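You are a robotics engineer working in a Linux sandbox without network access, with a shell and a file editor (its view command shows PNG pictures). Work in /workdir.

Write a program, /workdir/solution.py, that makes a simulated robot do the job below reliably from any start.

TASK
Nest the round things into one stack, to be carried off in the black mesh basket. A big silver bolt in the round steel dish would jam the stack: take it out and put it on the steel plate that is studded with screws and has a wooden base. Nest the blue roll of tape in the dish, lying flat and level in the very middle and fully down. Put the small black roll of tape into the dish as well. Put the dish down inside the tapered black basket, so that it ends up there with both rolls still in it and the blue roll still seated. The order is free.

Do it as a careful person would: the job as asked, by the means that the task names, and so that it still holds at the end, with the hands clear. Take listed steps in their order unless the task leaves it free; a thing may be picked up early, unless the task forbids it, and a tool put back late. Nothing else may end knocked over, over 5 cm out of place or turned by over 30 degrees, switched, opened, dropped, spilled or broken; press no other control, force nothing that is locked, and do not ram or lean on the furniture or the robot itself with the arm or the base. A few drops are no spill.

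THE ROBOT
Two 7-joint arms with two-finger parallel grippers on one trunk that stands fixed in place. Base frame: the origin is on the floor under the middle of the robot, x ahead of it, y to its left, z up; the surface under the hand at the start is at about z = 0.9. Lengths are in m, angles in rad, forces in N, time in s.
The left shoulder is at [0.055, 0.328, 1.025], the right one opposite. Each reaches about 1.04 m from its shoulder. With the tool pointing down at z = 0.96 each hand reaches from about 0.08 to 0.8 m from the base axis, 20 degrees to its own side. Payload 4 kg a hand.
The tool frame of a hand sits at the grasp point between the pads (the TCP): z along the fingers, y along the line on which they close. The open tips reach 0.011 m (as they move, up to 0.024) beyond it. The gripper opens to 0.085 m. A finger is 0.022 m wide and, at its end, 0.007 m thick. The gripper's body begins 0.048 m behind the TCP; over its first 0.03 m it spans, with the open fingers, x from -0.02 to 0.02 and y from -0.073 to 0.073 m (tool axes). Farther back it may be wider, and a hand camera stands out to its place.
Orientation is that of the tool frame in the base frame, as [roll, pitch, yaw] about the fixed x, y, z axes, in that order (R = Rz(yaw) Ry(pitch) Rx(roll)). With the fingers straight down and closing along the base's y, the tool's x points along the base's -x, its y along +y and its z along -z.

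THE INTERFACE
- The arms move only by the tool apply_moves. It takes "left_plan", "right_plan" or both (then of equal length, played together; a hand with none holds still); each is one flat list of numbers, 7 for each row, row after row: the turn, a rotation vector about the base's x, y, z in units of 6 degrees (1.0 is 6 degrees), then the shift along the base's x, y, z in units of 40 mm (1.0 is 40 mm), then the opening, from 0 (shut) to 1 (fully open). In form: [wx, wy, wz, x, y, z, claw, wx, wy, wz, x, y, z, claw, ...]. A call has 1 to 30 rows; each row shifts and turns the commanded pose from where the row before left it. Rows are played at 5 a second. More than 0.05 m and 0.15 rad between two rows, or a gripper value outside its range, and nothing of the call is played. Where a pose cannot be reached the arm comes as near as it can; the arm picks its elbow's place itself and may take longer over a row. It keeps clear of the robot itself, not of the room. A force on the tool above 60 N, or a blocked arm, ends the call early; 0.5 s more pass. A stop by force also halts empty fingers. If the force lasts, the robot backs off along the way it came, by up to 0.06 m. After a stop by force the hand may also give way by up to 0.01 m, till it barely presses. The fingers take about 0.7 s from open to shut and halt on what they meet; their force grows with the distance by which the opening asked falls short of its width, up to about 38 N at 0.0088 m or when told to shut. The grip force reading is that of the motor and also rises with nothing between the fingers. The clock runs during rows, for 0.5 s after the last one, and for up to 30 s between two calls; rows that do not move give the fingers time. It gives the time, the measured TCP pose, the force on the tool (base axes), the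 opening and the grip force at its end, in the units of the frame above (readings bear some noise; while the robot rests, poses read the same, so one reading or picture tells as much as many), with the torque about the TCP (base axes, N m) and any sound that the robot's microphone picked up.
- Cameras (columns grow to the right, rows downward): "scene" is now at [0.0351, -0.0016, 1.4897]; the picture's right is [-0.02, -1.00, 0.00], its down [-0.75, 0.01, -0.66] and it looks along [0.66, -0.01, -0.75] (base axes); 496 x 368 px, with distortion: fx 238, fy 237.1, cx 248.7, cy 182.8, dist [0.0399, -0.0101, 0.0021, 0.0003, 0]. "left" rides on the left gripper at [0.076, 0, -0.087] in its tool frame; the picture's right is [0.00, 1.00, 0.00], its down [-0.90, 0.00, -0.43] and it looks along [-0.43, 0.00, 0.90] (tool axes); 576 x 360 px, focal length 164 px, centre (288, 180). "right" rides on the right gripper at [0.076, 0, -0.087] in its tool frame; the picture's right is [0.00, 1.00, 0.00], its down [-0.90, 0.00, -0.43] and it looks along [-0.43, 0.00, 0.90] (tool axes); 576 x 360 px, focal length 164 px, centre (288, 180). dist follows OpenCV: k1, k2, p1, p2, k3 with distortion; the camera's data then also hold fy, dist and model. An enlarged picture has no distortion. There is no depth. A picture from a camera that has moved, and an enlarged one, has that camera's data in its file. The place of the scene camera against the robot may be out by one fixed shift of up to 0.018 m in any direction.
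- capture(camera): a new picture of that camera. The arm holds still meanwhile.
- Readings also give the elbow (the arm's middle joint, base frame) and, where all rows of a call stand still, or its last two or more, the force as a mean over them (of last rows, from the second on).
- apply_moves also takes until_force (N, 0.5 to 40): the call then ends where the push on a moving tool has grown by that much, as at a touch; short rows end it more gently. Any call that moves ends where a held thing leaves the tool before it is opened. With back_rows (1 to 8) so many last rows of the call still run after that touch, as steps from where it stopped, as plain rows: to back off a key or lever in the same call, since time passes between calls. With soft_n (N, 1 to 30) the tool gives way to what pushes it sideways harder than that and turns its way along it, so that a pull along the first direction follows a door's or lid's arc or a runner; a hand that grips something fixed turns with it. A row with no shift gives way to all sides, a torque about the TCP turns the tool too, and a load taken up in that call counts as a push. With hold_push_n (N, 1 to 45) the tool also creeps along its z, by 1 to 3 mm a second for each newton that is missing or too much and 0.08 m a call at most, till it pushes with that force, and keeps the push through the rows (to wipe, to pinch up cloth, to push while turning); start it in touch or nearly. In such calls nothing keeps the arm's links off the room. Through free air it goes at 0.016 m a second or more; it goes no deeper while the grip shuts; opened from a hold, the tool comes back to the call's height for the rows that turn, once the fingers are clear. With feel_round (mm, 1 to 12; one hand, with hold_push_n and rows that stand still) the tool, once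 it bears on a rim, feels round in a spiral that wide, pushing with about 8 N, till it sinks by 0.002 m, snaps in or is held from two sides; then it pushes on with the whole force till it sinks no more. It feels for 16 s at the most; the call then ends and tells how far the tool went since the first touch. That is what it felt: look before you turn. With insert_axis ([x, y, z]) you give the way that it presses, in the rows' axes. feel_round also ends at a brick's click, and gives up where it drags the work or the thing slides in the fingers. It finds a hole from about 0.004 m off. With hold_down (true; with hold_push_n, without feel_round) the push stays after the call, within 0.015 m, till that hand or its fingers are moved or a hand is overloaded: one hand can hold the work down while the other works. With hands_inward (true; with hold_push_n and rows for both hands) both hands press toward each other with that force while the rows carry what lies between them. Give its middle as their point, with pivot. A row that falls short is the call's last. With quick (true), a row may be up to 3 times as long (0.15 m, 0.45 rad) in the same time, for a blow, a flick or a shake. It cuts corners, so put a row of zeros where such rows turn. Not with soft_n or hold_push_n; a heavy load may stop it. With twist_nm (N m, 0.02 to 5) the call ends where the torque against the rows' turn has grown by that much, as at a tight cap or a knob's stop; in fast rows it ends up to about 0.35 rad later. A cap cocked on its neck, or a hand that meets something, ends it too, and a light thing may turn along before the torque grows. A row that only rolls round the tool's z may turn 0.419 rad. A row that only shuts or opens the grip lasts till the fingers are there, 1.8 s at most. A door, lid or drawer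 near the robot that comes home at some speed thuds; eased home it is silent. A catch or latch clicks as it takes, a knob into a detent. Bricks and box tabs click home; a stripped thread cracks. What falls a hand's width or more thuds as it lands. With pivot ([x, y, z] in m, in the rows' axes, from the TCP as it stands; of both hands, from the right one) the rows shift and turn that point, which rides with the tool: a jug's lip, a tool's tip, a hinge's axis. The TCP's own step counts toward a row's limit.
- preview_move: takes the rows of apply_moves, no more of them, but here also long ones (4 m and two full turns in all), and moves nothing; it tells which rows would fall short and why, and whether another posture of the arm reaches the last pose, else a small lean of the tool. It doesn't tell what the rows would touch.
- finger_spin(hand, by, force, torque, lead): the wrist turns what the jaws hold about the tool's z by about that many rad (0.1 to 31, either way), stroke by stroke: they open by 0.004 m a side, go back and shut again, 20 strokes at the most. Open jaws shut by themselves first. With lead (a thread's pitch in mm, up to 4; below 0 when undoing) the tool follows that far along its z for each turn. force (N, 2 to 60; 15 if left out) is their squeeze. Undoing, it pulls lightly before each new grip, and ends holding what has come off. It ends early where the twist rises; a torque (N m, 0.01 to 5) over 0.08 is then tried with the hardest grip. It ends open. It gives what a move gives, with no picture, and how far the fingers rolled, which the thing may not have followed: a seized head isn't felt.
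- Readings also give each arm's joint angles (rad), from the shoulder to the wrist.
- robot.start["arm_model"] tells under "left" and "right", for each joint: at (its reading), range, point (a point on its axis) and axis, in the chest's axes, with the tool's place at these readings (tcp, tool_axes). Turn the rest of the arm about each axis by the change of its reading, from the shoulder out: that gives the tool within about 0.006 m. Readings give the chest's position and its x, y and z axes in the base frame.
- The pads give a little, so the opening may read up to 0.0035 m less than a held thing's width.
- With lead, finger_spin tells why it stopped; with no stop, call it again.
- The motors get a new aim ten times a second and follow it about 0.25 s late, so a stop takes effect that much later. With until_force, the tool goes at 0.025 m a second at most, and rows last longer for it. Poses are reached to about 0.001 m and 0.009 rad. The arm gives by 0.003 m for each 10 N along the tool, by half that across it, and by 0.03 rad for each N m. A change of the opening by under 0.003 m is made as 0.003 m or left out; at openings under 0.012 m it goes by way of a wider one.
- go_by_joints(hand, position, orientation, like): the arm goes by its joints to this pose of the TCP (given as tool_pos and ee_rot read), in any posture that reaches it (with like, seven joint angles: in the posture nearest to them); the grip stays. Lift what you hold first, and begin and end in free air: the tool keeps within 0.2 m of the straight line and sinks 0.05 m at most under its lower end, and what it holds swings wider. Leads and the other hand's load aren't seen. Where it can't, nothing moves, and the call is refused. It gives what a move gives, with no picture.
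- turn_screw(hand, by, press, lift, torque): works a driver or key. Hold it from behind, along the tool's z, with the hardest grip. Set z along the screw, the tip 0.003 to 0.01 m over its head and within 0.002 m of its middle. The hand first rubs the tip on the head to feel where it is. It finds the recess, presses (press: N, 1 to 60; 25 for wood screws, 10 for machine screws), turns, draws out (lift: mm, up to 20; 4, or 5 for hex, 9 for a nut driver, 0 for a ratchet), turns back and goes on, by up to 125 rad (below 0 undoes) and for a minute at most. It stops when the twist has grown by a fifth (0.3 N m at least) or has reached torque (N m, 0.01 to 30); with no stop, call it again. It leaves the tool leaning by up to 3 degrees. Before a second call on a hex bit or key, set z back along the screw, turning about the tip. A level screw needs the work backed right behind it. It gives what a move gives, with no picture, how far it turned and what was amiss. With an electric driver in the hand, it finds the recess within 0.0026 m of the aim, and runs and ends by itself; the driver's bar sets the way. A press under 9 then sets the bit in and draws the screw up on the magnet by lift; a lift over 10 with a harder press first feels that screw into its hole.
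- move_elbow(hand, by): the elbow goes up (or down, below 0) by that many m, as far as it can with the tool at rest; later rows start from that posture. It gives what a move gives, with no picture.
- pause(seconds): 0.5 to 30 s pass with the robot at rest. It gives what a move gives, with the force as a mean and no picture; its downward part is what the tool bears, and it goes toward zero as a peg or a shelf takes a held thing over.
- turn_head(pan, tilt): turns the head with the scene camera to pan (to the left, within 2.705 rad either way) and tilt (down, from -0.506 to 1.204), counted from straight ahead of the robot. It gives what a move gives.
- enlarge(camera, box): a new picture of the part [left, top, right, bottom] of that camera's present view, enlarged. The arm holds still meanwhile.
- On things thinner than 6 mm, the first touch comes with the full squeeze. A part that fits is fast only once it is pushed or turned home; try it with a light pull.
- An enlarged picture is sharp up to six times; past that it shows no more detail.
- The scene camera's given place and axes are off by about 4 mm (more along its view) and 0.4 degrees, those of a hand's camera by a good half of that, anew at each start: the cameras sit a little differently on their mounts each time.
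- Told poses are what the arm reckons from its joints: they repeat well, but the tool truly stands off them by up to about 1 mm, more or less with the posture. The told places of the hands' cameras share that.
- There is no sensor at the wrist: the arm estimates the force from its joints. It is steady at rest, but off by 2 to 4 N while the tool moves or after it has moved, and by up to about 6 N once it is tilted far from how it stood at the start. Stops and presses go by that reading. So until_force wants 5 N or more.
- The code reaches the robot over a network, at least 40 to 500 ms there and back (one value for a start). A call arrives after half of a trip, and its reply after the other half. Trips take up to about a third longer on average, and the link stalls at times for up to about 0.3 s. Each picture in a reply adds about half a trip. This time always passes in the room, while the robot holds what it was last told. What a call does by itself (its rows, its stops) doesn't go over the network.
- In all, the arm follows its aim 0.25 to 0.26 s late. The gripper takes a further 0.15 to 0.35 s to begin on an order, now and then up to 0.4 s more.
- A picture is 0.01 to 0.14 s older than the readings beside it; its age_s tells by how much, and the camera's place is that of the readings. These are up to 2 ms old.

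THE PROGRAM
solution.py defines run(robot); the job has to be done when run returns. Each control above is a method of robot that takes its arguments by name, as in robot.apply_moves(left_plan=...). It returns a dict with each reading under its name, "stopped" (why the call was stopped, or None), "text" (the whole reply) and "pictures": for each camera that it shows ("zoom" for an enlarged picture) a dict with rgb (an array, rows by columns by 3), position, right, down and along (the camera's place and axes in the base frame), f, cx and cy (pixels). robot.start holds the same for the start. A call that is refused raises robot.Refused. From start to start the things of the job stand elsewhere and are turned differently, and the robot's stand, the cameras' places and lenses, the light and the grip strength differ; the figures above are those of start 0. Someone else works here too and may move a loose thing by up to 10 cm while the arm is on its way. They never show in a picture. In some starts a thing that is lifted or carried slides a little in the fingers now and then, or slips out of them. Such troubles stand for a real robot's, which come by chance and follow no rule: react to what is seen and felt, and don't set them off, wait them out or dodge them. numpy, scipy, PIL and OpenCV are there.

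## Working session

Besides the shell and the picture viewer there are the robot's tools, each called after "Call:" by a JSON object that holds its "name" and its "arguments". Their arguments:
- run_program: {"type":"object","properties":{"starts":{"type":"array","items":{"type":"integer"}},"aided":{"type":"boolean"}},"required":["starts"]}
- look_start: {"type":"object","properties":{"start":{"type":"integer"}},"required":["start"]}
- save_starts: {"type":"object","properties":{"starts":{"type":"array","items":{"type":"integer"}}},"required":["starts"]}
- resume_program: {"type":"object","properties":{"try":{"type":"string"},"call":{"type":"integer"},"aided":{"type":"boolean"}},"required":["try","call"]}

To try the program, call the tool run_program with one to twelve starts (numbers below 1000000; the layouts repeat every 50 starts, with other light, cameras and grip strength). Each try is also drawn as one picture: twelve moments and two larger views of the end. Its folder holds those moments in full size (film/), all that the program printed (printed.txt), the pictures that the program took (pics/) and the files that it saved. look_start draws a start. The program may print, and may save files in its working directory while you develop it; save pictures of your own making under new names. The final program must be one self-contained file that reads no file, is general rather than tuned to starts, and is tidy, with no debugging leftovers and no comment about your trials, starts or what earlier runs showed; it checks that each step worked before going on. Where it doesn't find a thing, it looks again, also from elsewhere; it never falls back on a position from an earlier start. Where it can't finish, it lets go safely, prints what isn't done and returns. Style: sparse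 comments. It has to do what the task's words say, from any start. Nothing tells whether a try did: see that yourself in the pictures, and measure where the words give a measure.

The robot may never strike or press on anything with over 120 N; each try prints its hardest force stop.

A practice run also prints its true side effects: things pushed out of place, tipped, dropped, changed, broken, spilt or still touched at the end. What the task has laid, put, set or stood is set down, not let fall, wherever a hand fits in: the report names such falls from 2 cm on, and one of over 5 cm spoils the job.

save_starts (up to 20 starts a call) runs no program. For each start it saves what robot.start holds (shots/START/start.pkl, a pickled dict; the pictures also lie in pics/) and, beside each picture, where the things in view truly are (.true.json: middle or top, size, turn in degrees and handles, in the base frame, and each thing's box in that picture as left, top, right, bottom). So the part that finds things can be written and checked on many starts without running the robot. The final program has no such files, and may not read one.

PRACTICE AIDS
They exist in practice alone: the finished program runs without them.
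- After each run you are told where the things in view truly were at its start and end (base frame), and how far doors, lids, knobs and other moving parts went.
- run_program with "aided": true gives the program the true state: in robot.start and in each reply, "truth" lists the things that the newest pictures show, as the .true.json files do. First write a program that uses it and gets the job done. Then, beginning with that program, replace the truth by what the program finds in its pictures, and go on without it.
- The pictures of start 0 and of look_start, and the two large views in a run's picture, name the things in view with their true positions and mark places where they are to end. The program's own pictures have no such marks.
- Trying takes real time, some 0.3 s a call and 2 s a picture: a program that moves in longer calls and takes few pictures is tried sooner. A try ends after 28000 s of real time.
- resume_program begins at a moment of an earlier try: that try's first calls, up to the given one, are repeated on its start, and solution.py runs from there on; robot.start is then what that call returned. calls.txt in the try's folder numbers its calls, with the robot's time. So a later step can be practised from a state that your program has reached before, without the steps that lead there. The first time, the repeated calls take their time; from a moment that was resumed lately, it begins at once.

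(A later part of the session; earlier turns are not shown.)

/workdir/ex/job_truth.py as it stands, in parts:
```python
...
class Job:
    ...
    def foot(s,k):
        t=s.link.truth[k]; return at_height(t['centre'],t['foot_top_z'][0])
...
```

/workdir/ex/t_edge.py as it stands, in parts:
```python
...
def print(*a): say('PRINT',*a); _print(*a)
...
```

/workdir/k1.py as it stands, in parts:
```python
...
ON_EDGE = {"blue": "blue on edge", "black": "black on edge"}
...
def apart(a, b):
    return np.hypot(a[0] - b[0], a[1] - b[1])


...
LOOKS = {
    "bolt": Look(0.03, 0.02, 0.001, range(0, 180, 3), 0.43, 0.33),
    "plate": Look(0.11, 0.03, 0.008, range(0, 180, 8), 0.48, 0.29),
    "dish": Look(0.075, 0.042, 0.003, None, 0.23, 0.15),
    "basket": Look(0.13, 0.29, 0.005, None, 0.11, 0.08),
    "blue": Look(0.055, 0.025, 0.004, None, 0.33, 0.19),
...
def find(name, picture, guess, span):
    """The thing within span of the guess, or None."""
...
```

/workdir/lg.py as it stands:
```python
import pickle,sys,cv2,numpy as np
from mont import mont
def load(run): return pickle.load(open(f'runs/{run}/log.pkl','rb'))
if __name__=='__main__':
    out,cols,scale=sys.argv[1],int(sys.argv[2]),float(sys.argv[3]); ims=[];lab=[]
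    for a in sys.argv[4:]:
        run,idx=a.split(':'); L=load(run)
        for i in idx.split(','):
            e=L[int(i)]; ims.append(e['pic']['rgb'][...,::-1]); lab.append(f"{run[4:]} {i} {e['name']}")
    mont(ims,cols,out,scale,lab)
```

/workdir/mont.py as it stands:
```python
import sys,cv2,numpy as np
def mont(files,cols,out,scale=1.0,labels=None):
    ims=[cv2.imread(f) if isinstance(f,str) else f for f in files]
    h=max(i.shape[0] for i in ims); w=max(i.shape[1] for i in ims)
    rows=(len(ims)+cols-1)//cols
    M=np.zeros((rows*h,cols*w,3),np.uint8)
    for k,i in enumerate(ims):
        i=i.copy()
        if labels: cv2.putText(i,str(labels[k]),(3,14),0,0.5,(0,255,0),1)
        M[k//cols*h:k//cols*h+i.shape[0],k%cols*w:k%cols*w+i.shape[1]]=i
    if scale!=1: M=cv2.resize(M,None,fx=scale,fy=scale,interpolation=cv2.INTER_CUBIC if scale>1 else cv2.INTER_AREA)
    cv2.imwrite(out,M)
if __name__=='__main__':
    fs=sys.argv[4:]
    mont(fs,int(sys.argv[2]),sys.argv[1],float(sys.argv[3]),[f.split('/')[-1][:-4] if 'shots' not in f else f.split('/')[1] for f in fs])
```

```bash
cd /workdir; cat mk.sh; cat ex/dev.py | head -120; cat t24.py
```

```text
cat src/a_base.py src/b_plan.py src/c_cam.py > k1.py
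cat src/a_base.py src/b_plan.py src/c_cam.py src/d_arm.py src/e_job.py > solution.py
case "$1" in
 truth) echo "USE_TRUTH=True" >> solution.py; cat ex/dev.py >> solution.py;;
 dev) echo "USE_TRUTH=False" >> solution.py; cat ex/dev.py >> solution.py;;
 final) ;;
 *) cat $1 >> solution.py;;
esac
python3 -m py_compile solution.py


# ======== development wrapper
import pickle
np.set_printoptions(precision=4,suppress=True,linewidth=200)
TRUE={'bolt':"ten millimetre bolt",'plate':"steel test plate",'blue':"masking tape",'dish':"steel parts dish",'black':"insulating tape",'basket':"waste paper basket"}
TR={}; LOG=[]; OUT=[]; J=[None]
def say(*a): OUT.append(f"{J[0].link.readings['t']:6.1f} "+' '.join(str(x) for x in a))
def _note(r):
    for t in r.get('truth') or []:
        for k,n in TRUE.items():
            if t['name']==n: TR[k]=dict(t,t=r.get('t'))
    for p in (r.get('pictures') or {}).values(): p['truth']={k:TR[k] for k,n in TRUE.items() if any(t['name']==n for t in r.get('truth') or [])}
_call=Link.call
def call(s,control,**a):
    r=_call(s,control,**a); _note(r)
    if r.get('stopped'): say('STOP',r['stopped'][:75],s.readings['left_tool_pos'],s.readings['right_tool_pos'])
    h=[l for l in r['text'].split('\n') if 'heard' in l]
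    if h: say(h)
    return r
Link.call=call
_look=Arm.look
def look(s,points): return dict(_look(s,points),hand=(*s.pose,s.gap),side=s.side,held=s.hold and s.hold.name,lens_error=s.lens_error)
Arm.look=look
HH={'bolt':.009,'plate':.016,'blue':.0125,'black':.0095,'dish':.021,'basket':.145}
_find=find
def find(name,picture,guess,span):
    s=_find(name,picture,guess,span); t=picture['truth'].get(name); H='hand' in picture
    LOG.append(dict(name=name,pic=picture,guess=np.array(guess),span=span-.03*H,held=picture.get('held'),known={k:np.array(v) for k,v in J[0].at.items()},found=s and (s.foot.copy(),s.facing,s.quality),t=J[0].link.readings['t']))
    if s or H: say('find',len(LOG)-1,name,'H' if H else 'S',s and s.foot,s and round(s.quality,2),*(['| err',(s.foot+UP*HH[name]-t['centre']).round(4)*1e3 if s else t['centre'],t['tilt']] if t else []))
    return s
_fb=find_bolt
def find_bolt(picture,guess,span):
    s=_fb(picture,guess,span); t=picture['truth'].get('bolt')
    LOG.append(dict(name='bolt',pic=picture,guess=np.array(guess),span=span-.03,held=picture.get('held'),known={k:np.array(v) for k,v in J[0].at.items()},found=(s.foot.copy(),s.facing,s.quality),t=J[0].link.readings['t']))
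    say('find',len(LOG)-1,'bolt',s.foot,round(s.quality,2),*(['| err',(s.foot+UP*.009-t['centre']).round(3)*1e3,round((np.degrees(bearing(s.facing))-t['yaw']+90)%180-90)] if t else []))
    return s
def _trace(cls,name,after=lambda s,r,*a:''):
    f=getattr(cls,name)
    def g(s,*a,**k):
        r=f(s,*a,**k); say(name,after(s,r,*a)); return r
    setattr(cls,name,g)
_trace(Arm,'feel',lambda s,r,*a:f"{s.side} short {r:.4f} F {s.reading('ft_force')} o {s.gap}")
_trace(Job,'pinch',lambda s,r,arm,*a:f"{a[0]} o {arm.gap} {arm.reading('finger_force')}")
_trace(Job,'check_hold',lambda s,r,arm:f"o {arm.gap}")
_trace(Job,'stand_off',lambda s,r,arm,p:f"{arm.side} az {np.degrees(bearing(p.grasp.axes[:,2])):.0f} tilt {np.degrees(np.arccos(min(1,-p.grasp.axes[2,2]))):.0f} o {p.grasp.opening:.3f} price {p.price:.2f}")
_trace(Job,'nest_grasps',lambda s,r,*n:f"{r[0][0].offset} tilt {np.degrees(r[0][1]):.0f} az {np.degrees(bearing(r[0][2].axes[:,2])):.0f}")
_trace(Job,'nudge_blue',lambda s,r,x:f'extra {x:.4f} short {r:.4f}')
_print=print
def print(*a): say('PRINT',*a); _print(*a)
def run(robot):
    _note(robot.start); J[0]=j=Job(robot)
    try: j.do()
    finally:
        if TR: j.link.call('capture',camera='scene')
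        pickle.dump(LOG,open('log.pkl','wb')); open('trace.txt','w').write('\n'.join(OUT)+'\n')
        for l in OUT:
            if 'STOP' in l and 'as was' not in l and 'changed by' not in l: _print(l)
import cv2,sys,numpy as np,k1
from k1 import *
from lg import load
from mont import mont
for n in ON_EDGE.values(): k1.LOOKS[n]=k1.LOOKS[n]._replace(least=.1,faint=.1)
ims=[];lab=[]; L=load(sys.argv[1])
for i in sys.argv[2].split(','):
    e=L[int(i)]; p=e['pic']; s=find(e['name'],p,e['guess'],e['span']+.03*('hand' in p))
    im=np.nan_to_num(p['rgb'][...,::-1],nan=0).astype(np.uint8).copy()
    if s:
        yaw=bearing(s.facing); c=cues_for(e['name'],(p['position']-s.foot)@turn(UP*yaw),48)[0]
        for q in project(p,s.foot+c.points@turn(UP*yaw).T): cv2.circle(im,tuple(int(x) for x in q),2,(0,255,0),-1)
    ims.append(im); lab.append(f'{i} '+(f'{s.quality:.2f} {np.degrees(yaw):.0f}' if s else ''))
mont(ims,3,'v/a.png',.7,lab)
```

```bash
cd /workdir; ls runs/027_start167 runs/038_start215; grep -n -B12 -A6 "no way for" runs/027_start167/trace.txt | cut -c1-170 | head -90
```

```text
runs/027_start167:
calls.txt
film
film.png
log.pkl
pics
printed.txt
solution.py
trace.txt

runs/038_start215:
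calls.txt
film
film.png
pics
printed.txt
solution.py
3-  21.3 find 3 basket S [ 0.6348 -0.1523  0.8766] 0.59 | err [  4.8  -2.3 -23.4] 0
4-  27.1 find 4 basket H [ 0.6316 -0.1497  0.9   ] 0.48 | err [1.6 0.3 0. ] 0
5-  32.9 find 6 basket S [ 0.6354 -0.1525  0.876 ] 0.59 | err [  5.4  -2.5 -24. ] 0
6-  32.9 find 8 basket S [ 0.6539 -0.1553  0.8768] 0.59 | err [ 23.9  -5.3 -23.2] 0
7-  32.9 find 9 plate S [0.3897 0.2485 0.9   ] 0.72 | err [  1.7 -12.5   0. ] 0
8-  32.9 find 11 basket S [ 0.6545 -0.1555  0.8763] 0.59 | err [ 24.5  -5.5 -23.7] 0
9-  40.1 find 14 basket H [ 0.631  -0.1499  0.9   ] 0.5 | err [1.  0.1 0. ] 0
10-  40.1 find 15 dish H None None | err [0.63, 0.14, 0.921] 0
11-  43.0 find 16 dish H None None | err [0.63, 0.14, 0.921] 0
12-  58.8 find 21 dish H None None | err [0.63, 0.14, 0.921] 0
13-  62.3 find 22 dish H None None | err [0.63, 0.14, 0.921] 0
14-  65.9 find 23 dish H None None | err [0.63, 0.14, 0.921] 0
15:  65.9 PRINT Setback: there is no way for the right arm
16-  68.0 find 25 basket S [ 0.6547 -0.1554  0.8763] 0.59 | err [ 24.7  -5.4 -23.7] 0
17-  68.0 find 26 plate S [0.3898 0.2485 0.9   ] 0.72 | err [  1.8 -12.5   0. ] 0
18-  68.0 find 28 basket S [ 0.6544 -0.1553  0.8767] 0.59 | err [ 24.4  -5.3 -23.3] 0
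19-  74.9 find 31 basket H [ 0.6311 -0.1498  0.9   ] 0.5 | err [1.1 0.2 0. ] 0
20-  74.9 find 32 dish H None None | err [0.63, 0.14, 0.921] 0
21-  77.9 find 33 dish H None None | err [0.63, 0.14, 0.921] 0
22-  92.4 find 38 dish H None None | err [0.63, 0.14, 0.921] 0
23-  96.0 find 39 dish H None None | err [0.63, 0.14, 0.921] 0
24-  99.6 find 40 dish H None None | err [0.63, 0.14, 0.921] 0
25:  99.6 PRINT Setback: there is no way for the right arm
26- 101.6 find 42 basket S [ 0.6553 -0.1556  0.8761] 0.58 | err [ 25.3  -5.6 -23.9] 0
27- 101.6 find 43 plate S [0.3899 0.2478 0.9   ] 0.72 | err [  1.9 -13.2   0. ] 0
28- 101.6 find 45 basket S [ 0.6542 -0.1555  0.8768] 0.58 | err [ 24.2  -5.5 -23.2] 0
29- 108.4 find 48 basket H [ 0.6308 -0.1501  0.9   ] 0.5 | err [ 0.8 -0.1  0. ] 0
30- 108.4 find 49 dish H None None | err [0.63, 0.14, 0.921] 0
31- 111.3 find 50 dish H None None | err [0.63, 0.14, 0.921] 0
32- 125.9 find 55 dish H None None | err [0.63, 0.14, 0.921] 0
33- 129.5 find 56 dish H None None | err [0.63, 0.14, 0.921] 0
34- 133.1 find 57 dish H None None | err [0.63, 0.14, 0.921] 0
35: 133.1 PRINT Setback: there is no way for the left arm
36- 138.5 find 59 basket S [ 0.6544 -0.1554  0.8766] 0.58 | err [ 24.4  -5.4 -23.4] 0
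37- 138.5 find 60 plate S [0.3898 0.2487 0.9   ] 0.72 | err [  1.8 -12.3   0. ] 0
38- 138.5 find 62 basket S [ 0.6549 -0.1558  0.8763] 0.58 | err [ 24.9  -5.8 -23.7] 0
39- 145.3 find 65 basket H [ 0.6314 -0.15    0.9   ] 0.5 | err [ 1.4 -0.   0. ] 0
40- 145.3 find 66 dish H [ 0.6365 -0.1488  0.9869] 0.31 | err [   6.5 -288.8   86.9] 0
41- 145.3 PRINT Setback: the left arm can't get there
--
43- 151.7 find 69 plate S [0.3898 0.2484 0.9   ] 0.72 | err [  1.8 -12.6   0. ] 0
44- 151.7 find 71 basket S [ 0.6549 -0.1558  0.8763] 0.58 | err [ 24.9  -5.8 -23.7] 0
45- 158.0 find 72 basket H [ 0.6309 -0.1499  0.9   ] 0.49 | err [0.9 0.1 0. ] 0
46- 158.0 find 73 dish H None None | err [0.63, 0.14, 0.921] 0
47- 170.0 find 76 basket H [ 0.6311 -0.1497  0.9   ] 0.5 | err [1.1 0.3 0. ] 0
48- 170.0 find 77 dish H None None | err [0.63, 0.14, 0.921] 0
49- 171.9 find 78 basket H [ 0.6309 -0.15    0.9   ] 0.5 | err [0.9 0.  0. ] 0
50- 171.9 find 79 dish H None None | err [0.63, 0.14, 0.921] 0
51- 174.8 find 80 dish H None None | err [0.63, 0.14, 0.921] 0
52- 190.5 find 85 dish H None None | err [0.63, 0.14, 0.921] 0
53- 194.1 find 86 dish H None None | err [0.63, 0.14, 0.921] 0
54- 197.6 find 87 dish H None None | err [0.63, 0.14, 0.921] 0
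55: 201.2 PRINT Setback: there is no way for the right arm
56- 203.1 find 89 basket S [ 0.6545 -0.1556  0.8767] 0.58 | err [ 24.5  -5.6 -23.3] 0
57- 203.1 find 90 plate S [0.3898 0.2489 0.9   ] 0.72 | err [  1.8 -12.1   0. ] 0
58- 203.1 find 92 basket S [ 0.6545 -0.1556  0.8767] 0.58 | err [ 24.5  -5.6 -23.3] 0
59- 209.4 find 93 basket H [ 0.6311 -0.1498  0.9   ] 0.5 | err [1.1 0.2 0. ] 0
60- 209.4 find 94 dish H [ 0.6361 -0.1476  0.9866] 0.29 | err [   6.1 -287.6   86.6] 0
61- 215.3 find 96 basket S [ 0.6546 -0.1558  0.8766] 0.58 | err [ 24.6  -5.8 -23.4] 0
--
70- 221.2 find 105 bolt H None None | err [0.63, 0.14, 0.923] 0
71- 221.2 find 106 bolt H None None | err [0.63, 0.14, 0.923] 0
72- 225.4 find 107 basket H [ 0.6304 -0.1499  0.9   ] 0.51 | err [0.4 0.1 0. ] 0
73- 225.4 find 108 bolt H None None | err [0.63, 0.14, 0.923] 0
74- 225.4 find 109 bolt H None None | err [0.63, 0.14, 0.923] 0
75- 225.4 find 110 bolt H None None | err [0.63, 0.14, 0.923] 0
76- 225.4 find 111 bolt H None None | err [0.63, 0.14, 0.923] 0
77- 225.4 find 112 bolt H None None | err [0.63, 0.14, 0.923] 0
78- 225.4 find 113 bolt H None None | err [0.63, 0.14, 0.923] 0
79- 225.4 find 114 bolt H None None | err [0.63, 0.14, 0.923] 0
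80- 225.4 find 115 bolt H None None | err [0.63, 0.14, 0.923] 0
81- 225.4 find 116 bolt H None None | err [0.63, 0.14, 0.923] 0
82: 233.6 PRINT Setback: there is no way for the left arm
83- 233.6 find 118 basket S [ 0.6551 -0.1557  0.8763] 0.58 | err [ 25.1  -5.7 -23.7] 0
84- 233.6 find 119 plate S [0.3897 0.2479 0.9   ] 0.72 | err [  1.7 -13.1   0. ] 0
85- 233.6 find 121 basket S [ 0.6549 -0.1556  0.8766] 0.58 | err [ 24.9  -5.6 -23.4] 0
86- 240.3 find 122 basket H [ 0.6311 -0.1499  0.9   ] 0.5 | err [1.1 0.1 0. ] 0
87- 240.3 find 123 dish H None None | err [0.63, 0.14, 0.921] 0
88- 252.2 find 126 basket H [ 0.6309 -0.1503  0.9   ] 0.5 | err [ 0.9 -0.3  0. ] 0
--
101- 266.2 find 140 bolt H None None | err [0.63, 0.14, 0.923] 0
102- 266.2 find 141 bolt H None None | err [0.63, 0.14, 0.923] 0
103- 270.4 find 142 basket H [ 0.6315 -0.1496  0.9   ] 0.5 | err [1.5 0.4 0. ] 0
104- 270.4 find 143 bolt H None None | err [0.63, 0.14, 0.923] 0
105- 270.4 find 144 bolt H None None | err [0.63, 0.14, 0.923] 0
106- 270.4 find 145 bolt H None None | err [0.63, 0.14, 0.923] 0
107- 270.4 find 146 bolt H None None | err [0.63, 0.14, 0.923] 0
108- 270.4 find 147 bolt H None None | err [0.63, 0.14, 0.923] 0
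109- 270.4 find 148 bolt H None None | err [0.63, 0.14, 0.923] 0
110- 270.4 find 149 bolt H None None | err [0.63, 0.14, 0.923] 0
```

```bash
cd /workdir; wc -l runs/038_start215/calls.txt; cut -c1-150 runs/038_start215/calls.txt | awk '{printf "%s | ", $0} NR%3==0{print ""}' | head -80; ls runs/038_start215/pics | head -100 | tr '\n' ' '
```

```text
178 runs/038_start215/calls.txt
1 2.2 s apply_moves | 2 10.3 s go_by_joints | 3 10.5 s enlarge | 
4 12.8 s apply_moves | 5 21.5 s go_by_joints | 6 21.7 s enlarge | 
7 23.0 s turn_head | 8 23.1 s enlarge | 9 29.0 s apply_moves | 
10 29.1 s enlarge | 11 34.9 s apply_moves | 12 35.0 s enlarge | 
13 35.5 s enlarge | 14 35.8 s enlarge | 15 36.1 s enlarge | 
16 36.5 s enlarge | 17 36.8 s enlarge | 18 39.3 s apply_moves | 
19 44.8 s apply_moves | 20 44.9 s enlarge | 21 45.2 s enlarge | 
22 48.1 s apply_moves | 23 48.2 s enlarge | 24 48.5 s enlarge | 
25 51.5 s apply_moves | 26 53.2 s apply_moves | 27 56.4 s apply_moves | 
28 61.1 s apply_moves | 29 61.2 s enlarge | 30 66.6 s apply_moves | 
31 69.7 s apply_moves | 32 72.9 s apply_moves | 33 73.0 s enlarge | 
34 73.4 s enlarge | 35 76.6 s apply_moves | 36 81.7 s apply_moves | 
37 81.8 s enlarge | 38 82.2 s enlarge | 39 82.5 s enlarge | 
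40 85.0 s apply_moves | 41 91.7 s apply_moves | 42 93.5 s apply_moves | 
43 93.6 s enlarge | 44 96.2 s apply_moves | 45 96.4 s enlarge | 
46 99.1 s apply_moves | 47 101.0 s apply_moves | 48 104.2 s apply_moves | 
49 110.3 s apply_moves | 50 110.4 s enlarge | 51 117.2 s apply_moves | 
52 118.8 s apply_moves | 53 122.9 s apply_moves | 54 125.7 s apply_moves | 
55 132.3 s apply_moves | 56 134.8 s apply_moves | 57 138.0 s apply_moves | 
58 138.1 s enlarge | 59 138.3 s enlarge | 60 144.3 s apply_moves | 
61 144.5 s enlarge | 62 144.8 s enlarge | 63 145.1 s enlarge | 
64 147.5 s apply_moves | 65 153.9 s apply_moves | 66 154.1 s enlarge | 
67 156.8 s apply_moves | 68 156.9 s enlarge | 69 159.7 s apply_moves | 
70 161.5 s apply_moves | 71 164.8 s apply_moves | 72 169.0 s apply_moves | 
73 172.6 s apply_moves | 74 177.6 s apply_moves | 75 179.7 s apply_moves | 
76 182.9 s apply_moves | 77 184.8 s apply_moves | 78 187.6 s apply_moves | 
79 192.7 s apply_moves | 80 199.3 s apply_moves | 81 200.6 s apply_moves | 
82 200.7 s enlarge | 83 203.2 s apply_moves | 84 203.4 s enlarge | 
85 205.9 s apply_moves | 86 207.5 s apply_moves | 87 210.8 s apply_moves | 
88 217.2 s apply_moves | 89 217.4 s enlarge | 90 224.1 s apply_moves | 
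91 225.2 s apply_moves | 92 225.3 s enlarge | 93 228.1 s apply_moves | 
94 228.2 s enlarge | 95 228.4 s enlarge | 96 230.6 s apply_moves | 
97 232.2 s apply_moves | 98 235.1 s apply_moves | 99 235.2 s enlarge | 
100 235.4 s enlarge | 101 236.9 s apply_moves | 102 239.1 s apply_moves | 
103 239.2 s enlarge | 104 241.2 s apply_moves | 105 242.8 s apply_moves | 
106 245.1 s apply_moves | 107 247.3 s apply_moves | 108 250.1 s apply_moves | 
109 250.3 s enlarge | 110 250.5 s enlarge | 111 255.3 s apply_moves | 
112 260.3 s apply_moves | 113 260.5 s enlarge | 114 260.8 s enlarge | 
115 261.1 s enlarge | 116 264.5 s apply_moves | 117 270.8 s apply_moves | 
118 271.0 s enlarge | 119 273.8 s apply_moves | 120 273.9 s enlarge | 
121 276.2 s apply_moves | 122 278.1 s apply_moves | 123 281.1 s apply_moves | 
124 284.8 s apply_moves | 125 289.1 s apply_moves | 126 293.6 s apply_moves | 
127 296.0 s apply_moves | 128 299.1 s apply_moves | 129 301.1 s apply_moves | 
130 304.3 s apply_moves | 131 304.4 s enlarge | 132 307.2 s apply_moves | 
133 308.8 s apply_moves | 134 308.9 s enlarge | 135 311.3 s apply_moves | 
136 313.5 s apply_moves | 137 316.7 s apply_moves | 138 319.1 s pause | 
139 321.5 s apply_moves | 140 326.3 s apply_moves | 141 328.8 s apply_moves | 
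142 332.0 s apply_moves | 143 333.7 s apply_moves | 144 338.1 s apply_moves | 
145 350.1 s go_by_joints | 146 350.3 s enlarge | 147 350.6 s enlarge | 
148 350.9 s enlarge | 149 355.8 s apply_moves | 150 355.9 s enlarge | 
151 358.6 s apply_moves | 152 360.3 s apply_moves | 153 360.4 s enlarge | 
154 362.8 s apply_moves | 155 365.1 s apply_moves | 156 368.4 s apply_moves | 
157 375.1 s apply_moves | 158 376.2 s apply_moves | 159 376.3 s enlarge | 
160 382.9 s apply_moves | 161 383.0 s enlarge | 162 383.2 s enlarge | 
163 385.0 s apply_moves | 164 387.2 s apply_moves | 165 389.4 s apply_moves | 
166 392.3 s apply_moves | 167 392.4 s enlarge | 168 392.7 s enlarge | 
169 392.9 s enlarge | 170 397.3 s apply_moves | 171 403.0 s apply_moves | 
172 403.1 s enlarge | 173 403.5 s enlarge | 174 403.8 s enlarge | 
175 408.7 s apply_moves | 176 408.9 s enlarge | 177 409.2 s enlarge | 
178 414.1 s apply_moves | 000_left.json 000_left.png 000_right.json 000_right.png 000_scene.json 000_scene.png 004_zoom.json 004_zoom.png 008_zoom.json 008_zoom.png 010_zoom.json 010_zoom.png 013_zoom.json 013_zoom.png 016_zoom.json 016_zoom.png 017_zoom.json 017_zoom.png 018_zoom.json 018_zoom.png 019_zoom.json 019_zoom.png 020_zoom.json 020_zoom.png 021_zoom.json 021_zoom.png 025_zoom.json 025_zoom.png 026_zoom.json 026_zoom.png 028_zoom.json 028_zoom.png 029_zoom.json 029_zoom.png 036_zoom.json 036_zoom.png 042_zoom.json 042_zoom.png 043_zoom.json 043_zoom.png 047_zoom.json 047_zoom.png 048_zoom.json 048_zoom.png 049_zoom.json 049_zoom.png 054_zoom.json 054_zoom.png 056_zoom.json 056_zoom.png 063_zoom.json 063_zoom.png 074_zoom.json 074_zoom.png 075_zoom.json 075_zoom.png 078_zoom.json 078_zoom.png 079_zoom.json 079_zoom.png 080_zoom.json 080_zoom.png 084_zoom.json 084_zoom.png 086_zoom.json 086_zoom.png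 104_zoom.json 104_zoom.png 106_zoom.json 106_zoom.png 112_zoom.json 112_zoom.png 116_zoom.json 116_zoom.png 118_zoom.json 118_zoom.png 119_zoom.json 119_zoom.png 123_zoom.json 123_zoom.png 124_zoom.json 124_zoom.png 128_zoom.json 128_zoom.png 135_zoom.json 135_zoom.png 136_zoom.json 136_zoom.png 139_zoom.json 139_zoom.png 140_zoom.json 140_zoom.png 141_zoom.json 141_zoom.png 145_zoom.json 145_zoom.png 147_zoom.json 147_zoom.png 160_zoom.json 160_zoom.png 
```

```bash
cd /workdir; sh mk.sh final; cat ex/e_edge.py | head -60; cat lg.py | head -20; grep -n "on edge\|STOOD\|AFTER" runs/040_start12/trace.txt runs/040_start301/trace.txt | cut -c1-160
```

```text
for k in ('blue','black'): HH[ON_EDGE[k]]=SHAPES[k].radius; TRUE[ON_EDGE[k]]=TRUE[k]
def stand(j,name,rng):
    j.locate(name)
    p=Pinch(*( (0.046,0.044,0.02,0.017,0.) if name=='blue' else (0.0,0.085,0.062,0.013,0.)))
    def grasps():
        for g in roll_grasps(name,j.at[name],[p,p._replace(offset=-p.offset)],[0.0]):
            ax=turn(g.axes[:,1]*np.radians(-22))@g.axes
            yield g._replace(axes=ax,position=g.position+(g.axes[:,2]-ax[:,2])*tip_reach(g.width)+UP*.002)
    try: arm,_=j.either_arm(list(grasps()),name)
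    except Trouble:
        j.fetch(name,.55); arm,_=j.either_arm(list(grasps()),name)
    j.take(arm,name,lambda: list(grasps())); h=arm.hold; j.back_out(arm)
    spots,room=free_spots(j.scene,name,h.foot)
    ok=(room>.025)&(np.linalg.norm(spots-j.at['basket'],axis=1)>.25)&(spots[:,0]>.6)&(spots[:,0]<.88)&(spots[:,1]>j.at['basket'][1])
    R=turn(h.grasp.axes[:,1]*np.pi/2); mid=h.foot+UP*SHAPES[name].height/2; opts=[]
    for s in spots[rng.choice(np.flatnonzero(ok),4)]:
        for a in np.radians(np.arange(0,360,10)):
            W=turn(UP*a)@R
            opts.append(h.grasp._replace(position=s+UP*(SHAPES[name].radius+.001)+W@(h.grasp.position-mid),axes=W@h.grasp.axes,opening=h.grasp.width,cost=rng.uniform(0,2)))
    plan=j.plan(arm,opts,name); j.stand_off(arm,plan); pos,ax=plan.grasp[:2]
    arm.feel([plan.route[4],(pos-UP*.003,ax)],6); arm.jaws(h.grasp.opening,6); arm.hold=None
    arm.go([(arm.pose[0]-ax[:,2]*.05+UP*.02,ax)],.008); j.link.call('pause',seconds=2); j.link.call('capture',camera=arm.side)
    t=TR[name]; say('STOOD',name,t['centre'],t['yaw'],t['tilt']); j.at[name]=at_height(np.array(t['centre'])+np.r_[rng.uniform(-.08,.08,2),0],TABLE)
_trace(Job,'tip_over',lambda s,r,*a:f'{r}')
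def work(j):
    j.insist(j.get_ready); j.insist(j.move_bolt); j.insist(j.move_dish); rng=np.random.default_rng(int(j.at['plate'][0]*1e5))
    for name in ('black','blue','black','blue'):
        if j.insist(lambda: stand(j,name,rng)):
            j.insist(lambda: j.locate(name)); j.link.call('capture',camera='scene')
            t=TR[name]; say('AFTER',name,j.at[name],t['centre'],t['tilt'])
Job.work=work; ATTEMPTS=3
import pickle,sys,cv2,numpy as np
from mont import mont
def load(run): return pickle.load(open(f'runs/{run}/log.pkl','rb'))
if __name__=='__main__':
    out,cols,scale=sys.argv[1],int(sys.argv[2]),float(sys.argv[3]); ims=[];lab=[]
    for a in sys.argv[4:]:
        run,idx=a.split(':'); L=load(run)
        for i in idx.split(','):
            e=L[int(i)]; ims.append(e['pic']['rgb'][...,::-1]); lab.append(f"{run[4:]} {i} {e['name']}")
    mont(ims,cols,out,scale,lab)
runs/040_start12/trace.txt:79: 287.5 STOOD black [0.669, -0.036, 0.93] 20.0 90
runs/040_start12/trace.txt:96: 420.2 find 84 black on edge H None None | err [0.669, -0.036, 0.93] 90
runs/040_start12/trace.txt:97: 420.2 find 85 black on edge H None None | err [0.669, -0.036, 0.93] 90
runs/040_start12/trace.txt:98: 420.2 find 86 black on edge H None None | err [0.669, -0.036, 0.93] 90
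runs/040_start12/trace.txt:99: 420.2 find 87 black on edge H None None | err [0.669, -0.036, 0.93] 90
runs/040_start12/trace.txt:100: 420.2 find 88 black on edge H None None | err [0.669, -0.036, 0.93] 90
runs/040_start12/trace.txt:101: 420.2 find 89 black on edge H None None | err [0.669, -0.036, 0.93] 90
runs/040_start12/trace.txt:102: 420.2 find 90 black on edge H None None | err [0.669, -0.036, 0.93] 90
runs/040_start12/trace.txt:103: 420.2 find 91 black on edge H None None | err [0.669, -0.036, 0.93] 90
runs/040_start12/trace.txt:104: 420.2 find 92 black on edge H None None | err [0.669, -0.036, 0.93] 90
runs/040_start12/trace.txt:105: 426.9 find 93 black on edge H None None | err [0.669, -0.036, 0.93] 90
runs/040_start12/trace.txt:106: 426.9 find 94 black on edge H None None | err [0.669, -0.036, 0.93] 90
runs/040_start12/trace.txt:107: 426.9 find 95 black on edge H None None | err [0.669, -0.036, 0.93] 90
runs/040_start12/trace.txt:108: 426.9 find 96 black on edge H None None | err [0.669, -0.036, 0.93] 90
runs/040_start12/trace.txt:109: 426.9 find 97 black on edge H None None | err [0.669, -0.036, 0.93] 90
runs/040_start12/trace.txt:110: 426.9 find 98 black on edge H None None | err [0.669, -0.036, 0.93] 90
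runs/040_start12/trace.txt:111: 426.9 find 99 black on edge H None None | err [0.669, -0.036, 0.93] 90
runs/040_start12/trace.txt:112: 426.9 find 100 black on edge H None None | err [0.669, -0.036, 0.93] 90
runs/040_start12/trace.txt:113: 426.9 find 101 black on edge H None None | err [0.669, -0.036, 0.93] 90
runs/040_start12/trace.txt:114: 434.8 find 102 black on edge H None None | err [0.669, -0.036, 0.93] 90
runs/040_start12/trace.txt:115: 434.8 find 103 black on edge H None None | err [0.669, -0.036, 0.93] 90
runs/040_start12/trace.txt:116: 434.8 find 104 black on edge H None None | err [0.669, -0.036, 0.93] 90
runs/040_start12/trace.txt:117: 434.8 find 105 black on edge H None None | err [0.669, -0.036, 0.93] 90
runs/040_start12/trace.txt:118: 434.8 find 106 black on edge H None None | err [0.669, -0.036, 0.93] 90
runs/040_start12/trace.txt:119: 434.8 find 107 black on edge H None None | err [0.669, -0.036, 0.93] 90
runs/040_start12/trace.txt:120: 434.8 find 108 black on edge H None None | err [0.669, -0.036, 0.93] 90
runs/040_start12/trace.txt:121: 434.8 find 109 black on edge H None None | err [0.669, -0.036, 0.93] 90
runs/040_start12/trace.txt:122: 434.8 find 110 black on edge H None None | err [0.669, -0.036, 0.93] 90
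runs/040_start12/trace.txt:123: 444.5 find 111 black on edge H None None | err [0.669, -0.036, 0.93] 90
runs/040_start12/trace.txt:124: 444.5 find 112 black on edge H None None | err [0.669, -0.036, 0.93] 90
runs/040_start12/trace.txt:125: 444.5 find 113 black on edge H None None | err [0.669, -0.036, 0.93] 90
runs/040_start12/trace.txt:126: 444.5 find 114 black on edge H None None | err [0.669, -0.036, 0.93] 90
runs/040_start12/trace.txt:127: 444.5 find 115 black on edge H [ 0.6698 -0.0377  0.9   ] 0.63 | err [ 0.8 -1.7  1. ] 90
runs/040_start12/trace.txt:132: 481.3 AFTER black [ 0.6583 -0.0019  0.9   ] [0.657, -0.003, 0.909] 180
runs/040_start12/trace.txt:145: 533.7 STOOD blue [0.755, 0.166, 0.954] 40.0 90
runs/040_start12/trace.txt:162: 646.5 find 147 blue on edge S [0.745  0.1654 0.9   ] 0.83 | err [-10.   -0.6   1. ] 90
runs/040_start12/trace.txt:163: 652.4 find 149 blue on edge H [0.757  0.1668 0.9   ] 0.9 | err [2.  0.8 1. ] 90
runs/040_start12/trace.txt:168: 674.8 AFTER blue [0.718  0.2128 0.9   ] [0.717, 0.212, 0.912] 180
runs/040_start12/trace.txt:203: 815.0 STOOD blue [0.74, -0.062, 0.954] 50.0 90
runs/040_start12/trace.txt:207: 827.5 AFTER blue [ 0.7802 -0.0593  0.9   ] [0.74, -0.062, 0.954] 90
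runs/040_start301/trace.txt:57: 228.7 STOOD black [0.601, 0.065, 0.93] 81.0 90
runs/040_start301/trace.txt:74: 350.9 find 67 black on edge H [0.6012 0.0647 0.9   ] 0.6 | err [ 0.2 -0.3  1. ] 90
runs/040_start301/trace.txt:79: 372.6 AFTER black [0.566  0.0704 0.9   ] [0.568, 0.07, 0.909] 180
runs/040_start301/trace.txt:99: 460.3 STOOD blue [0.775, 0.361, 0.954] 72.0 90
runs/040_start301/trace.txt:116: 561.7 find 100 blue on edge S [0.7637 0.362  0.9   ] 0.87 | err [-11.3   1.    1. ] 90
runs/040_start301/trace.txt:117: 567.2 find 102 blue on edge H [0.7744 0.361  0.9   ] 0.9 | err [-0.6  0.   1. ] 90
runs/040_start301/trace.txt:122: 588.4 AFTER blue [0.7159 0.3793 0.9   ] [0.717, 0.379, 0.912] 180
runs/040_start301/trace.txt:144: 683.7 STOOD black [0.676, 0.155, 0.93] -102.0 90
runs/040_start301/trace.txt:161: 800.7 find 145 black on edge H [0.6744 0.1556 0.9   ] 0.65 | err [-1.6  0.6  1. ] 90
runs/040_start301/trace.txt:166: 822.2 AFTER black [0.6415 0.1621 0.9   ] [0.643, 0.162, 0.909] 0
runs/040_start301/trace.txt:177: 870.1 STOOD blue [0.782, 0.288, 0.954] 60.0 90
runs/040_start301/trace.txt:194: 975.2 find 176 blue on edge S [0.7706 0.2895 0.9   ] 0.86 | err [-11.4   1.5   1. ] 90
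runs/040_start301/trace.txt:195: 980.6 find 178 blue on edge H [0.7829 0.2875 0.9   ] 0.89 | err [ 0.9 -0.5  1. ] 90
runs/040_start301/trace.txt:200:1001.9 AFTER blue [0.7294 0.3179 0.9   ] [0.731, 0.318, 0.912] 0
```

```bash
cd /workdir; cat > t25.py <<'E'
import sys,numpy as np,k1
from k1 import *
from lg import load
for n in ON_EDGE.values(): k1.LOOKS[n]=k1.LOOKS[n]._replace(least=.3,faint=.3)
for run in sys.argv[1:]:
    L=load(run)
    for i,e in enumerate(L):
        if e['name']!='black on edge': continue
        p=e['pic']; s=find(e['name'],p,e['guess'],e['span']+.03*('hand' in p)); t=p['truth'].get('black')
        d=apart(e['guess'],t['centre']) if t else -1
        if s or (0<=d<.08): print(run,i,'H' if 'hand' in p else 'S','guess off %.3f'%d, s and (round(float(s.quality),2), s.foot[:2].round(3), round(apart(s.foot,t['centre']),3) if t else None))
E
python3 t25.py 040_start12 040_start301
```

```text
040_start12 78 S guess off 0.288 (0.47, array([0.772, 0.187]), np.float64(0.245))
040_start12 79 S guess off 0.183 (0.51, array([ 0.657, -0.033]), np.float64(0.013))
040_start12 80 S guess off 0.409 (0.47, array([0.435, 0.461]), np.float64(0.549))
040_start12 81 S guess off 0.368 (0.4, array([ 0.165, -0.393]), np.float64(0.617))
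040_start12 82 S guess off 0.637 (0.47, array([0.443, 0.436]), np.float64(0.523))
040_start12 83 S guess off 0.565 (0.5, array([ 0.418, -0.642]), np.float64(0.656))
040_start12 86 H guess off 0.066 (0.4, array([ 0.67 , -0.032]), np.float64(0.004))
040_start12 87 H guess off 0.077 None
040_start12 89 H guess off 0.031 (0.39, array([ 0.67 , -0.032]), np.float64(0.004))
040_start12 95 H guess off 0.060 (0.43, array([ 0.671, -0.032]), np.float64(0.004))
040_start12 97 H guess off 0.232 (0.37, array([0.752, 0.243]), np.float64(0.291))
040_start12 98 H guess off 0.069 (0.43, array([ 0.67 , -0.032]), np.float64(0.005))
040_start12 107 H guess off 0.330 (0.31, array([0.754, 0.252]), np.float64(0.3))
040_start12 111 H guess off 0.169 (0.42, array([ 0.639, -0.186]), np.float64(0.153))
040_start12 112 H guess off 0.084 (0.45, array([ 0.672, -0.037]), np.float64(0.003))
040_start12 114 H guess off 0.172 (0.39, array([ 0.69 , -0.194]), np.float64(0.16))
040_start12 115 H guess off 0.090 (0.63, array([ 0.67 , -0.038]), np.float64(0.002))
040_start301 61 S guess off 0.230 (0.54, array([0.591, 0.07 ]), np.float64(0.011))
040_start301 62 S guess off 0.304 (0.52, array([0.59 , 0.069]), np.float64(0.011))
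040_start301 63 S guess off 0.295 (0.36, array([0.325, 0.426]), np.float64(0.455))
040_start301 64 S guess off 0.380 (0.36, array([ 0.206, -0.372]), np.float64(0.589))
040_start301 65 S guess off 0.544 (0.46, array([0.709, 0.656]), np.float64(0.601))
040_start301 66 S guess off 0.672 (0.48, array([ 0.458, -0.611]), np.float64(0.691))
040_start301 67 H guess off 0.038 (0.6, array([0.601, 0.065]), np.float64(0.0))
040_start301 139 S guess off 0.113 (0.46, array([0.699, 0.331]), np.float64(0.177))
040_start301 140 S guess off 0.363 (0.37, array([ 0.63 , -0.309]), np.float64(0.467))
040_start301 141 S guess off 0.332 (0.37, array([0.324, 0.426]), np.float64(0.444))
040_start301 142 S guess off 0.497 (0.39, array([ 0.21 , -0.344]), np.float64(0.683))
040_start301 143 S guess off 0.446 (0.46, array([0.708, 0.656]), np.float64(0.502))
040_start301 144 S guess off 0.755 (0.5, array([ 0.449, -0.789]), np.float64(0.971))
040_start301 145 H guess off 0.035 (0.65, array([0.674, 0.156]), np.float64(0.002))
```

```bash
cd /workdir; sh mk.sh final; awk 'length>120{print FILENAME": "FNR": "length}' solution.py; python3 -m pyflakes solution.py 2>&1 | head; python3 - <<'E'
import re,ast
s=open('solution.py').read()
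t=ast.parse(s)
names=set()
for n in ast.walk(t):
    if isinstance(n,(ast.FunctionDef,ast.ClassDef)): names.add(n.name)
    if isinstance(n,ast.Name) and isinstance(n.ctx,ast.Store): names.add(n.id)
    if isinstance(n,ast.Attribute) and isinstance(n.ctx,ast.Store): names.add(n.attr)
    if isinstance(n,ast.alias): names.add(n.asname or n.name)
for n in sorted(names):
    if len(re.findall(r'\b'+n+r'\b',s))<2: print('unused',n)
import random
random.seed(20261227)
lay=random.sample(range(50),24); print([l+50*random.randrange(200,19000) for l in lay])
E
grep -n "#" solution.py | grep -v -- "-----" | cut -c1-150; grep -n "open(\|truth\|pickle" solution.py; wc solution.py; cp solution.py final_v3.py
```

```text
python3.13: No module named pyflakes
unused run
[750895, 761407, 286554, 117287, 805323, 844398, 168664, 802417, 584226, 869116, 40706, 403115, 453569, 925425, 693443, 926734, 230774, 406244, 533790, 565071, 354189, 872113, 788760, 556333]
156:# A rectangle, grown all round by the radius, and hollow out to the bore.
253:# offset: from the roll's middle along the closing line; depth: of the finger's lowest corner.
500:# For each pan of the head: squares (x, y, half side) to search for the round things, and for the plate.
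509:# grain: the pitch of the first search; turns: the headings to try; least: the agreement that counts as found;
510:# faint: the same for a thing that is just where it should be, and may be largely hidden.
523:# At the points, the channel should be higher on the side `high` than on the side `low`.
714:        # Edges and letters are short along the heading and drop out.
836:            # Rows count from the commanded pose, which a press has left beyond the real one.
930:    # Seeing
1114:    # Getting about
1182:    # Taking and setting down
1217:        # A bolt may lean on the very thing that stops the fingers.
1286:    # The steps
1355:        # The dish goes in aslant; it meets the floor with one edge and levels out as the hand sinks.
1502:            # There is next to no room between the outer finger and the dish's wall.
1521:            # The fingers don't fit into the blue roll's hole, so they stop just above it.
1528:    # The whole
 1590  8928 76290 solution.py
```

Call:
{"name": "run_program", "arguments": {"starts": [750895,761407,286554,117287,805323,844398,168664,802417,584226,869116,40706,403115]}}

```text
start 750895: the program ran to its end; ended at 364 s after 162 calls; force stops 0; side effects: none; picture: runs/041_start750895/film.png
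truly, at the start (base frame, m): ten millimetre bolt middle [0.63, 0.14, 0.923], turned 90.0 degrees; steel test plate middle [0.256, 0.263, 0.916], turned 0.0 degrees; masking tape middle [0.717, 0.374, 0.912], turned 175.0 degrees; steel parts dish middle [0.63, 0.14, 0.921], turned 90.0 degrees; insulating tape middle [0.832, -0.071, 0.909], turned -168.0 degrees; waste paper basket middle [0.618, -0.191, 1.045], turned -3.0 degrees; big hex bolt middle [0.316, 0.289, 0.928], turned 0.0 degrees; gauge spindle middle [0.34, 0.459, 0.937], turned to 0.0 degrees (shut 0.0, open 122.0); red peak hand middle [0.334, 0.452, 0.932], turned to 0.0 degrees (shut 0.0, open 124.0); hex socket screw middle [0.301, 0.235, 0.928], turned 0.0 degrees; middle hex bolt middle [0.256, 0.289, 0.928], turned 0.0 degrees; back cover screw middle [0.272, -0.452, 0.941], turned 90.0 degrees; star screw middle [0.271, 0.235, 0.928], turned 0.0 degrees; purple case lid middle [0.333, -0.228, 0.909], turned to 190.6 degrees (shut 0.0, open 191.0); torque gauge middle [0.34, 0.46, 0.915], turned 90.0 degrees; slotted screw middle [0.241, 0.235, 0.928], turned 0.0 degrees
truly, at the end (base frame, m): ten millimetre bolt middle [0.261, 0.262, 0.939], turned 179.0 degrees; steel test plate middle [0.256, 0.263, 0.916], turned 0.0 degrees; masking tape middle [0.615, -0.205, 0.93], turned 80.0 degrees; steel parts dish middle [0.614, -0.204, 0.925], turned -19.0 degrees; insulating tape middle [0.615, -0.204, 0.927], turned -140.0 degrees; waste paper basket middle [0.617, -0.199, 1.045], turned -3.0 degrees; box cover plate middle [0.3, -0.5, 0.941], turned 90.0 degrees; gauge spindle middle [0.34, 0.459, 0.937], turned to 0.0 degrees (shut 0.0, open 122.0); red peak hand middle [0.334,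 0.452, 0.932], turned to 0.0 degrees (shut 0.0, open 124.0); die-cast box middle [0.3, -0.5, 0.92], turned 90.0 degrees; torque gauge middle [0.34, 0.46, 0.915], turned 90.0 degrees; sheared bolt head middle [0.47, 0.565, 0.905], turned 105.0 degrees; ten millimetre nut middle [0.55, 0.565, 0.904], turned 90.0 degrees; lid middle [0.23, -0.82, 1.053], turned 110.0 degrees; ten millimetre washer middle [0.58, 0.615, 0.901], turned 115.0 degrees; yellow rag middle [0.47, -0.76, 0.903], its own corners [[0.615, -0.865, 0.902], [0.58, -0.628, 0.904], [0.327, -0.657, 0.901], [0.359, -0.901, 0.903]], 95% lying open
truly, parts that move: gauge spindle turns from 0 (shut) to 122 (open) degrees: 0 at the start, 0 to 0 on the way, 0 at the end; red peak hand turns from 0 (shut) to 124 (open) degrees: 0 at the start, 0 to 0 on the way, 0 at the end; purple case lid turns from 0 (shut) to 191 (open) degrees: 190.6 at the start, 190.6 to 190.6 on the way, 190.6 at the end; shaft clip slides from 0 (shut) to 2 (open) mm: -0 at the start, -0 to -0 on the way, -0 at the end; clear bit cover turns from 0 (shut) to 200 (open) degrees: 200 at the start, 200 to 200 on the way, 200 at the end; ratchet collar turns from -24 (shut) to 24 (open) degrees: -0 at the start, -0 to -0 on the way, -0 at the end
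Done.

start 761407: the program ran to its end; ended at 395 s after 168 calls; force stops 0; side effects: none; picture: runs/041_start761407/film.png
truly, at the start (base frame, m): ten millimetre bolt middle [0.63, 0.09, 0.923], turned 90.0 degrees; steel test plate middle [0.223, 0.138, 0.916], turned 107.0 degrees; masking tape middle [0.804, 0.306, 0.912], turned -58.0 degrees; steel parts dish middle [0.63, 0.09, 0.921], turned 90.0 degrees; insulating tape middle [0.856, -0.1, 0.909], turned -144.0 degrees; waste paper basket middle [0.636, -0.227, 1.045], turned -85.0 degrees; gauge spindle middle [0.34, 0.409, 0.937], turned to 0.0 degrees (shut 0.0, open 122.0); red peak hand middle [0.334, 0.402, 0.932], turned to 0.0 degrees (shut 0.0, open 124.0); torque gauge middle [0.34, 0.41, 0.915], turned 90.0 degrees; purple case lid middle [0.333, -0.278, 0.909], turned to 190.6 degrees (shut 0.0, open 191.0); extension bar middle [0.273, -0.195, 0.932], turned -90.0 degrees; back cover screw middle [0.272, -0.502, 0.941], turned 90.0 degrees; ribbed cross-head bit middle [0.38, -0.161, 0.925], turned 90.0 degrees; bar clip middle [0.247, -0.188, 0.932], slid to -0.0 (shut 0.0, open 0.002); screwdriver set case middle [0.335, -0.176, 0.919], turned 90.0 degrees; seven millimetre socket middle [0.298, -0.167, 0.923], turned 79.0 degrees
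truly, at the end (base frame, m): ten millimetre bolt middle [0.225, 0.129, 0.939], turned 106.0 degrees; steel test plate middle [0.223, 0.138, 0.916], turned 107.0 degrees; masking tape middle [0.631, -0.234, 0.93], turned -177.0 degrees; steel parts dish middle [0.631, -0.235, 0.925], turned -26.0 degrees; insulating tape middle [0.632, -0.234, 0.927], turned -132.0 degrees; waste paper basket middle [0.634, -0.232, 1.045], turned -85.0 degrees; front cover screw middle [0.328, -0.598, 0.941], turned 90.0 degrees; box cover plate middle [0.3, -0.55, 0.941], turned 90.0 degrees; die-cast box middle [0.3, -0.55, 0.92], turned 90.0 degrees; gauge spindle middle [0.34, 0.409, 0.937], turned to 0.0 degrees (shut 0.0, open 122.0); red peak hand middle [0.334, 0.402, 0.932], turned to 0.0 degrees (shut 0.0, open 124.0); sheared bolt head middle [0.47, 0.515, 0.905], turned 105.0 degrees; torque gauge middle [0.34, 0.41, 0.915], turned 90.0 degrees; ten millimetre nut middle [0.55, 0.515, 0.904], turned 90.0 degrees; ten millimetre washer middle [0.58, 0.565, 0.901], turned 115.0 degrees; ratchet screwdriver middle [0.173, -0.369, 0.916], turned -3.0 degrees
truly, parts that move: gauge spindle turns from 0 (shut) to 122 (open) degrees: 0 at the start, 0 to 0 on the way, 0 at the end; red peak hand turns from 0 (shut) to 124 (open) degrees: 0 at the start, 0 to 0 on the way, 0 at the end; purple case lid turns from 0 (shut) to 191 (open) degrees: 190.6 at the start, 190.6 to 190.6 on the way, 190.6 at the end; bar clip slides from 0 (shut) to 2 (open) mm: -0 at the start, -0 to -0 on the way, -0 at the end; clear bit cover turns from 0 (shut) to 200 (open) degrees: 200 at the start, 200 to 200 on the way, 200 at the end; ratchet collar turns from -24 (shut) to 24 (open) degrees: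 -0 at the start, -0 to -0 on the way, -0 at the end; magnetic bit holder turns from 0 (shut) to 360 (open) degrees: -0 at the start, -0 to -0 on the way, -0 at the end
Done.

start 286554: the program ran to its end; ended at 578 s after 263 calls; force stops 0; side effects: none; picture: runs/041_start286554/film.png
truly, at the start (base frame, m): ten millimetre bolt middle [0.63, 0.04, 0.923], turned 90.0 degrees; steel test plate middle [0.246, 0.051, 0.916], turned 8.0 degrees; masking tape middle [0.778, 0.292, 0.912], turned 102.0 degrees; steel parts dish middle [0.63, 0.04, 0.921], turned 90.0 degrees; insulating tape middle [0.772, 0.113, 0.909], turned -67.0 degrees; waste paper basket middle [0.63, -0.25, 1.045], turned 90.0 degrees; gauge spindle middle [0.34, 0.359, 0.937], turned to 0.0 degrees (shut 0.0, open 122.0); red peak hand middle [0.334, 0.352, 0.932], turned to 0.0 degrees (shut 0.0, open 124.0); torque gauge middle [0.34, 0.36, 0.915], turned 90.0 degrees; purple case lid middle [0.333, -0.328, 0.909], turned to 190.6 degrees (shut 0.0, open 191.0); extension bar middle [0.273, -0.245, 0.932], turned -90.0 degrees; screwdriver set case middle [0.335, -0.226, 0.919], turned 90.0 degrees; seven millimetre socket middle [0.298, -0.217, 0.923], turned 79.0 degrees; hex bit middle [0.426, -0.189, 0.925], turned 90.0 degrees; eight millimetre socket middle [0.298, -0.201, 0.923], turned 116.0 degrees; six millimetre socket middle [0.272, -0.217, 0.923], turned 92.0 degrees
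truly, at the end (base frame, m): ten millimetre bolt middle [0.251, 0.053, 0.939], turned -173.0 degrees; steel test plate middle [0.246, 0.051, 0.916], turned 8.0 degrees; masking tape middle [0.621, -0.261, 0.93], turned -41.0 degrees; steel parts dish middle [0.62, -0.26, 0.925], turned -23.0 degrees; insulating tape middle [0.621, -0.261, 0.927], turned -133.0 degrees; waste paper basket middle [0.627, -0.259, 1.045], turned 90.0 degrees; box cover plate middle [0.3, -0.6, 0.941], turned 90.0 degrees; front cover screw middle [0.328, -0.648, 0.941], turned 90.0 degrees; die-cast box middle [0.3, -0.6, 0.92], turned 90.0 degrees; sheared bolt head middle [0.47, 0.465, 0.905], turned 105.0 degrees; gauge spindle middle [0.34, 0.359, 0.937], turned to 0.0 degrees (shut 0.0, open 122.0); red peak hand middle [0.334, 0.352, 0.932], turned to 0.0 degrees (shut 0.0, open 124.0); torque gauge middle [0.34, 0.36, 0.915], turned 90.0 degrees; ten millimetre nut middle [0.55, 0.465, 0.904], turned 90.0 degrees; purple case lid middle [0.333, -0.328, 0.909], turned to 190.6 degrees (shut 0.0, open 191.0); ten millimetre washer middle [0.58, 0.515, 0.901], turned 115.0 degrees
truly, parts that move: gauge spindle turns from 0 (shut) to 122 (open) degrees: 0 at the start, 0 to 0 on the way, 0 at the end; red peak hand turns from 0 (shut) to 124 (open) degrees: 0 at the start, 0 to 0 on the way, 0 at the end; purple case lid turns from 0 (shut) to 191 (open) degrees: 190.6 at the start, 190.6 to 190.6 on the way, 190.6 at the end; ratchet collar turns from -24 (shut) to 24 (open) degrees: -0 at the start, -0 to -0 on the way, -0 at the end; clear bit cover turns from 0 (shut) to 200 (open) degrees: 200 at the start, 200 to 200 on the way, 200 at the end; magnetic bit holder turns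 from 0 (shut) to 360 (open) degrees: -0 at the start, -0 to -0 on the way, -0 at the end
Setback: the right arm was stopped: stopped in row 9 (right hand): the held thing left the tool; the commanded pose is now the measured one
Setback: the right arm was stopped: stopped in row 10 (right hand): the held thing left the tool; the commanded pose is now the measured one
Setback: the right arm was stopped: stopped in row 6 (right hand): the held thing left the tool; the commanded pose is now the measured one
Setback: the right arm was stopped: stopped in row 9 (right hand): the held thing left the tool; the commanded pose is now the measured one
Done.

start 117287: the program ran to its end; ended at 433 s after 207 calls; force stops 0; side effects: none; picture: runs/041_start117287/film.png
truly, at the start (base frame, m): ten millimetre bolt middle [0.68, 0.04, 0.923], turned 90.0 degrees; steel test plate middle [0.348, 0.058, 0.916], turned 106.0 degrees; masking tape middle [0.812, 0.234, 0.912], turned 68.0 degrees; steel parts dish middle [0.68, 0.04, 0.921], turned 90.0 degrees; insulating tape middle [0.908, -0.023, 0.909], turned -148.0 degrees; waste paper basket middle [0.648, -0.304, 1.045], turned 2.0 degrees; gauge spindle middle [0.39, 0.359, 0.937], turned to 0.0 degrees (shut 0.0, open 122.0); red peak hand middle [0.384, 0.352, 0.932], turned to 0.0 degrees (shut 0.0, open 124.0); torque gauge middle [0.39, 0.36, 0.915], turned 90.0 degrees; purple case lid middle [0.383, -0.328, 0.909], turned to 190.6 degrees (shut 0.0, open 191.0); extension bar middle [0.323, -0.245, 0.932], turned -90.0 degrees; seven millimetre socket middle [0.348, -0.217, 0.923], turned 79.0 degrees; six millimetre socket middle [0.322, -0.217, 0.923], turned 92.0 degrees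; screwdriver set case middle [0.385, -0.226, 0.919], turned 90.0 degrees; eight millimetre socket middle [0.348, -0.201, 0.923], turned 116.0 degrees; five millimetre socket middle [0.296, -0.217, 0.923], turned 105.0 degrees
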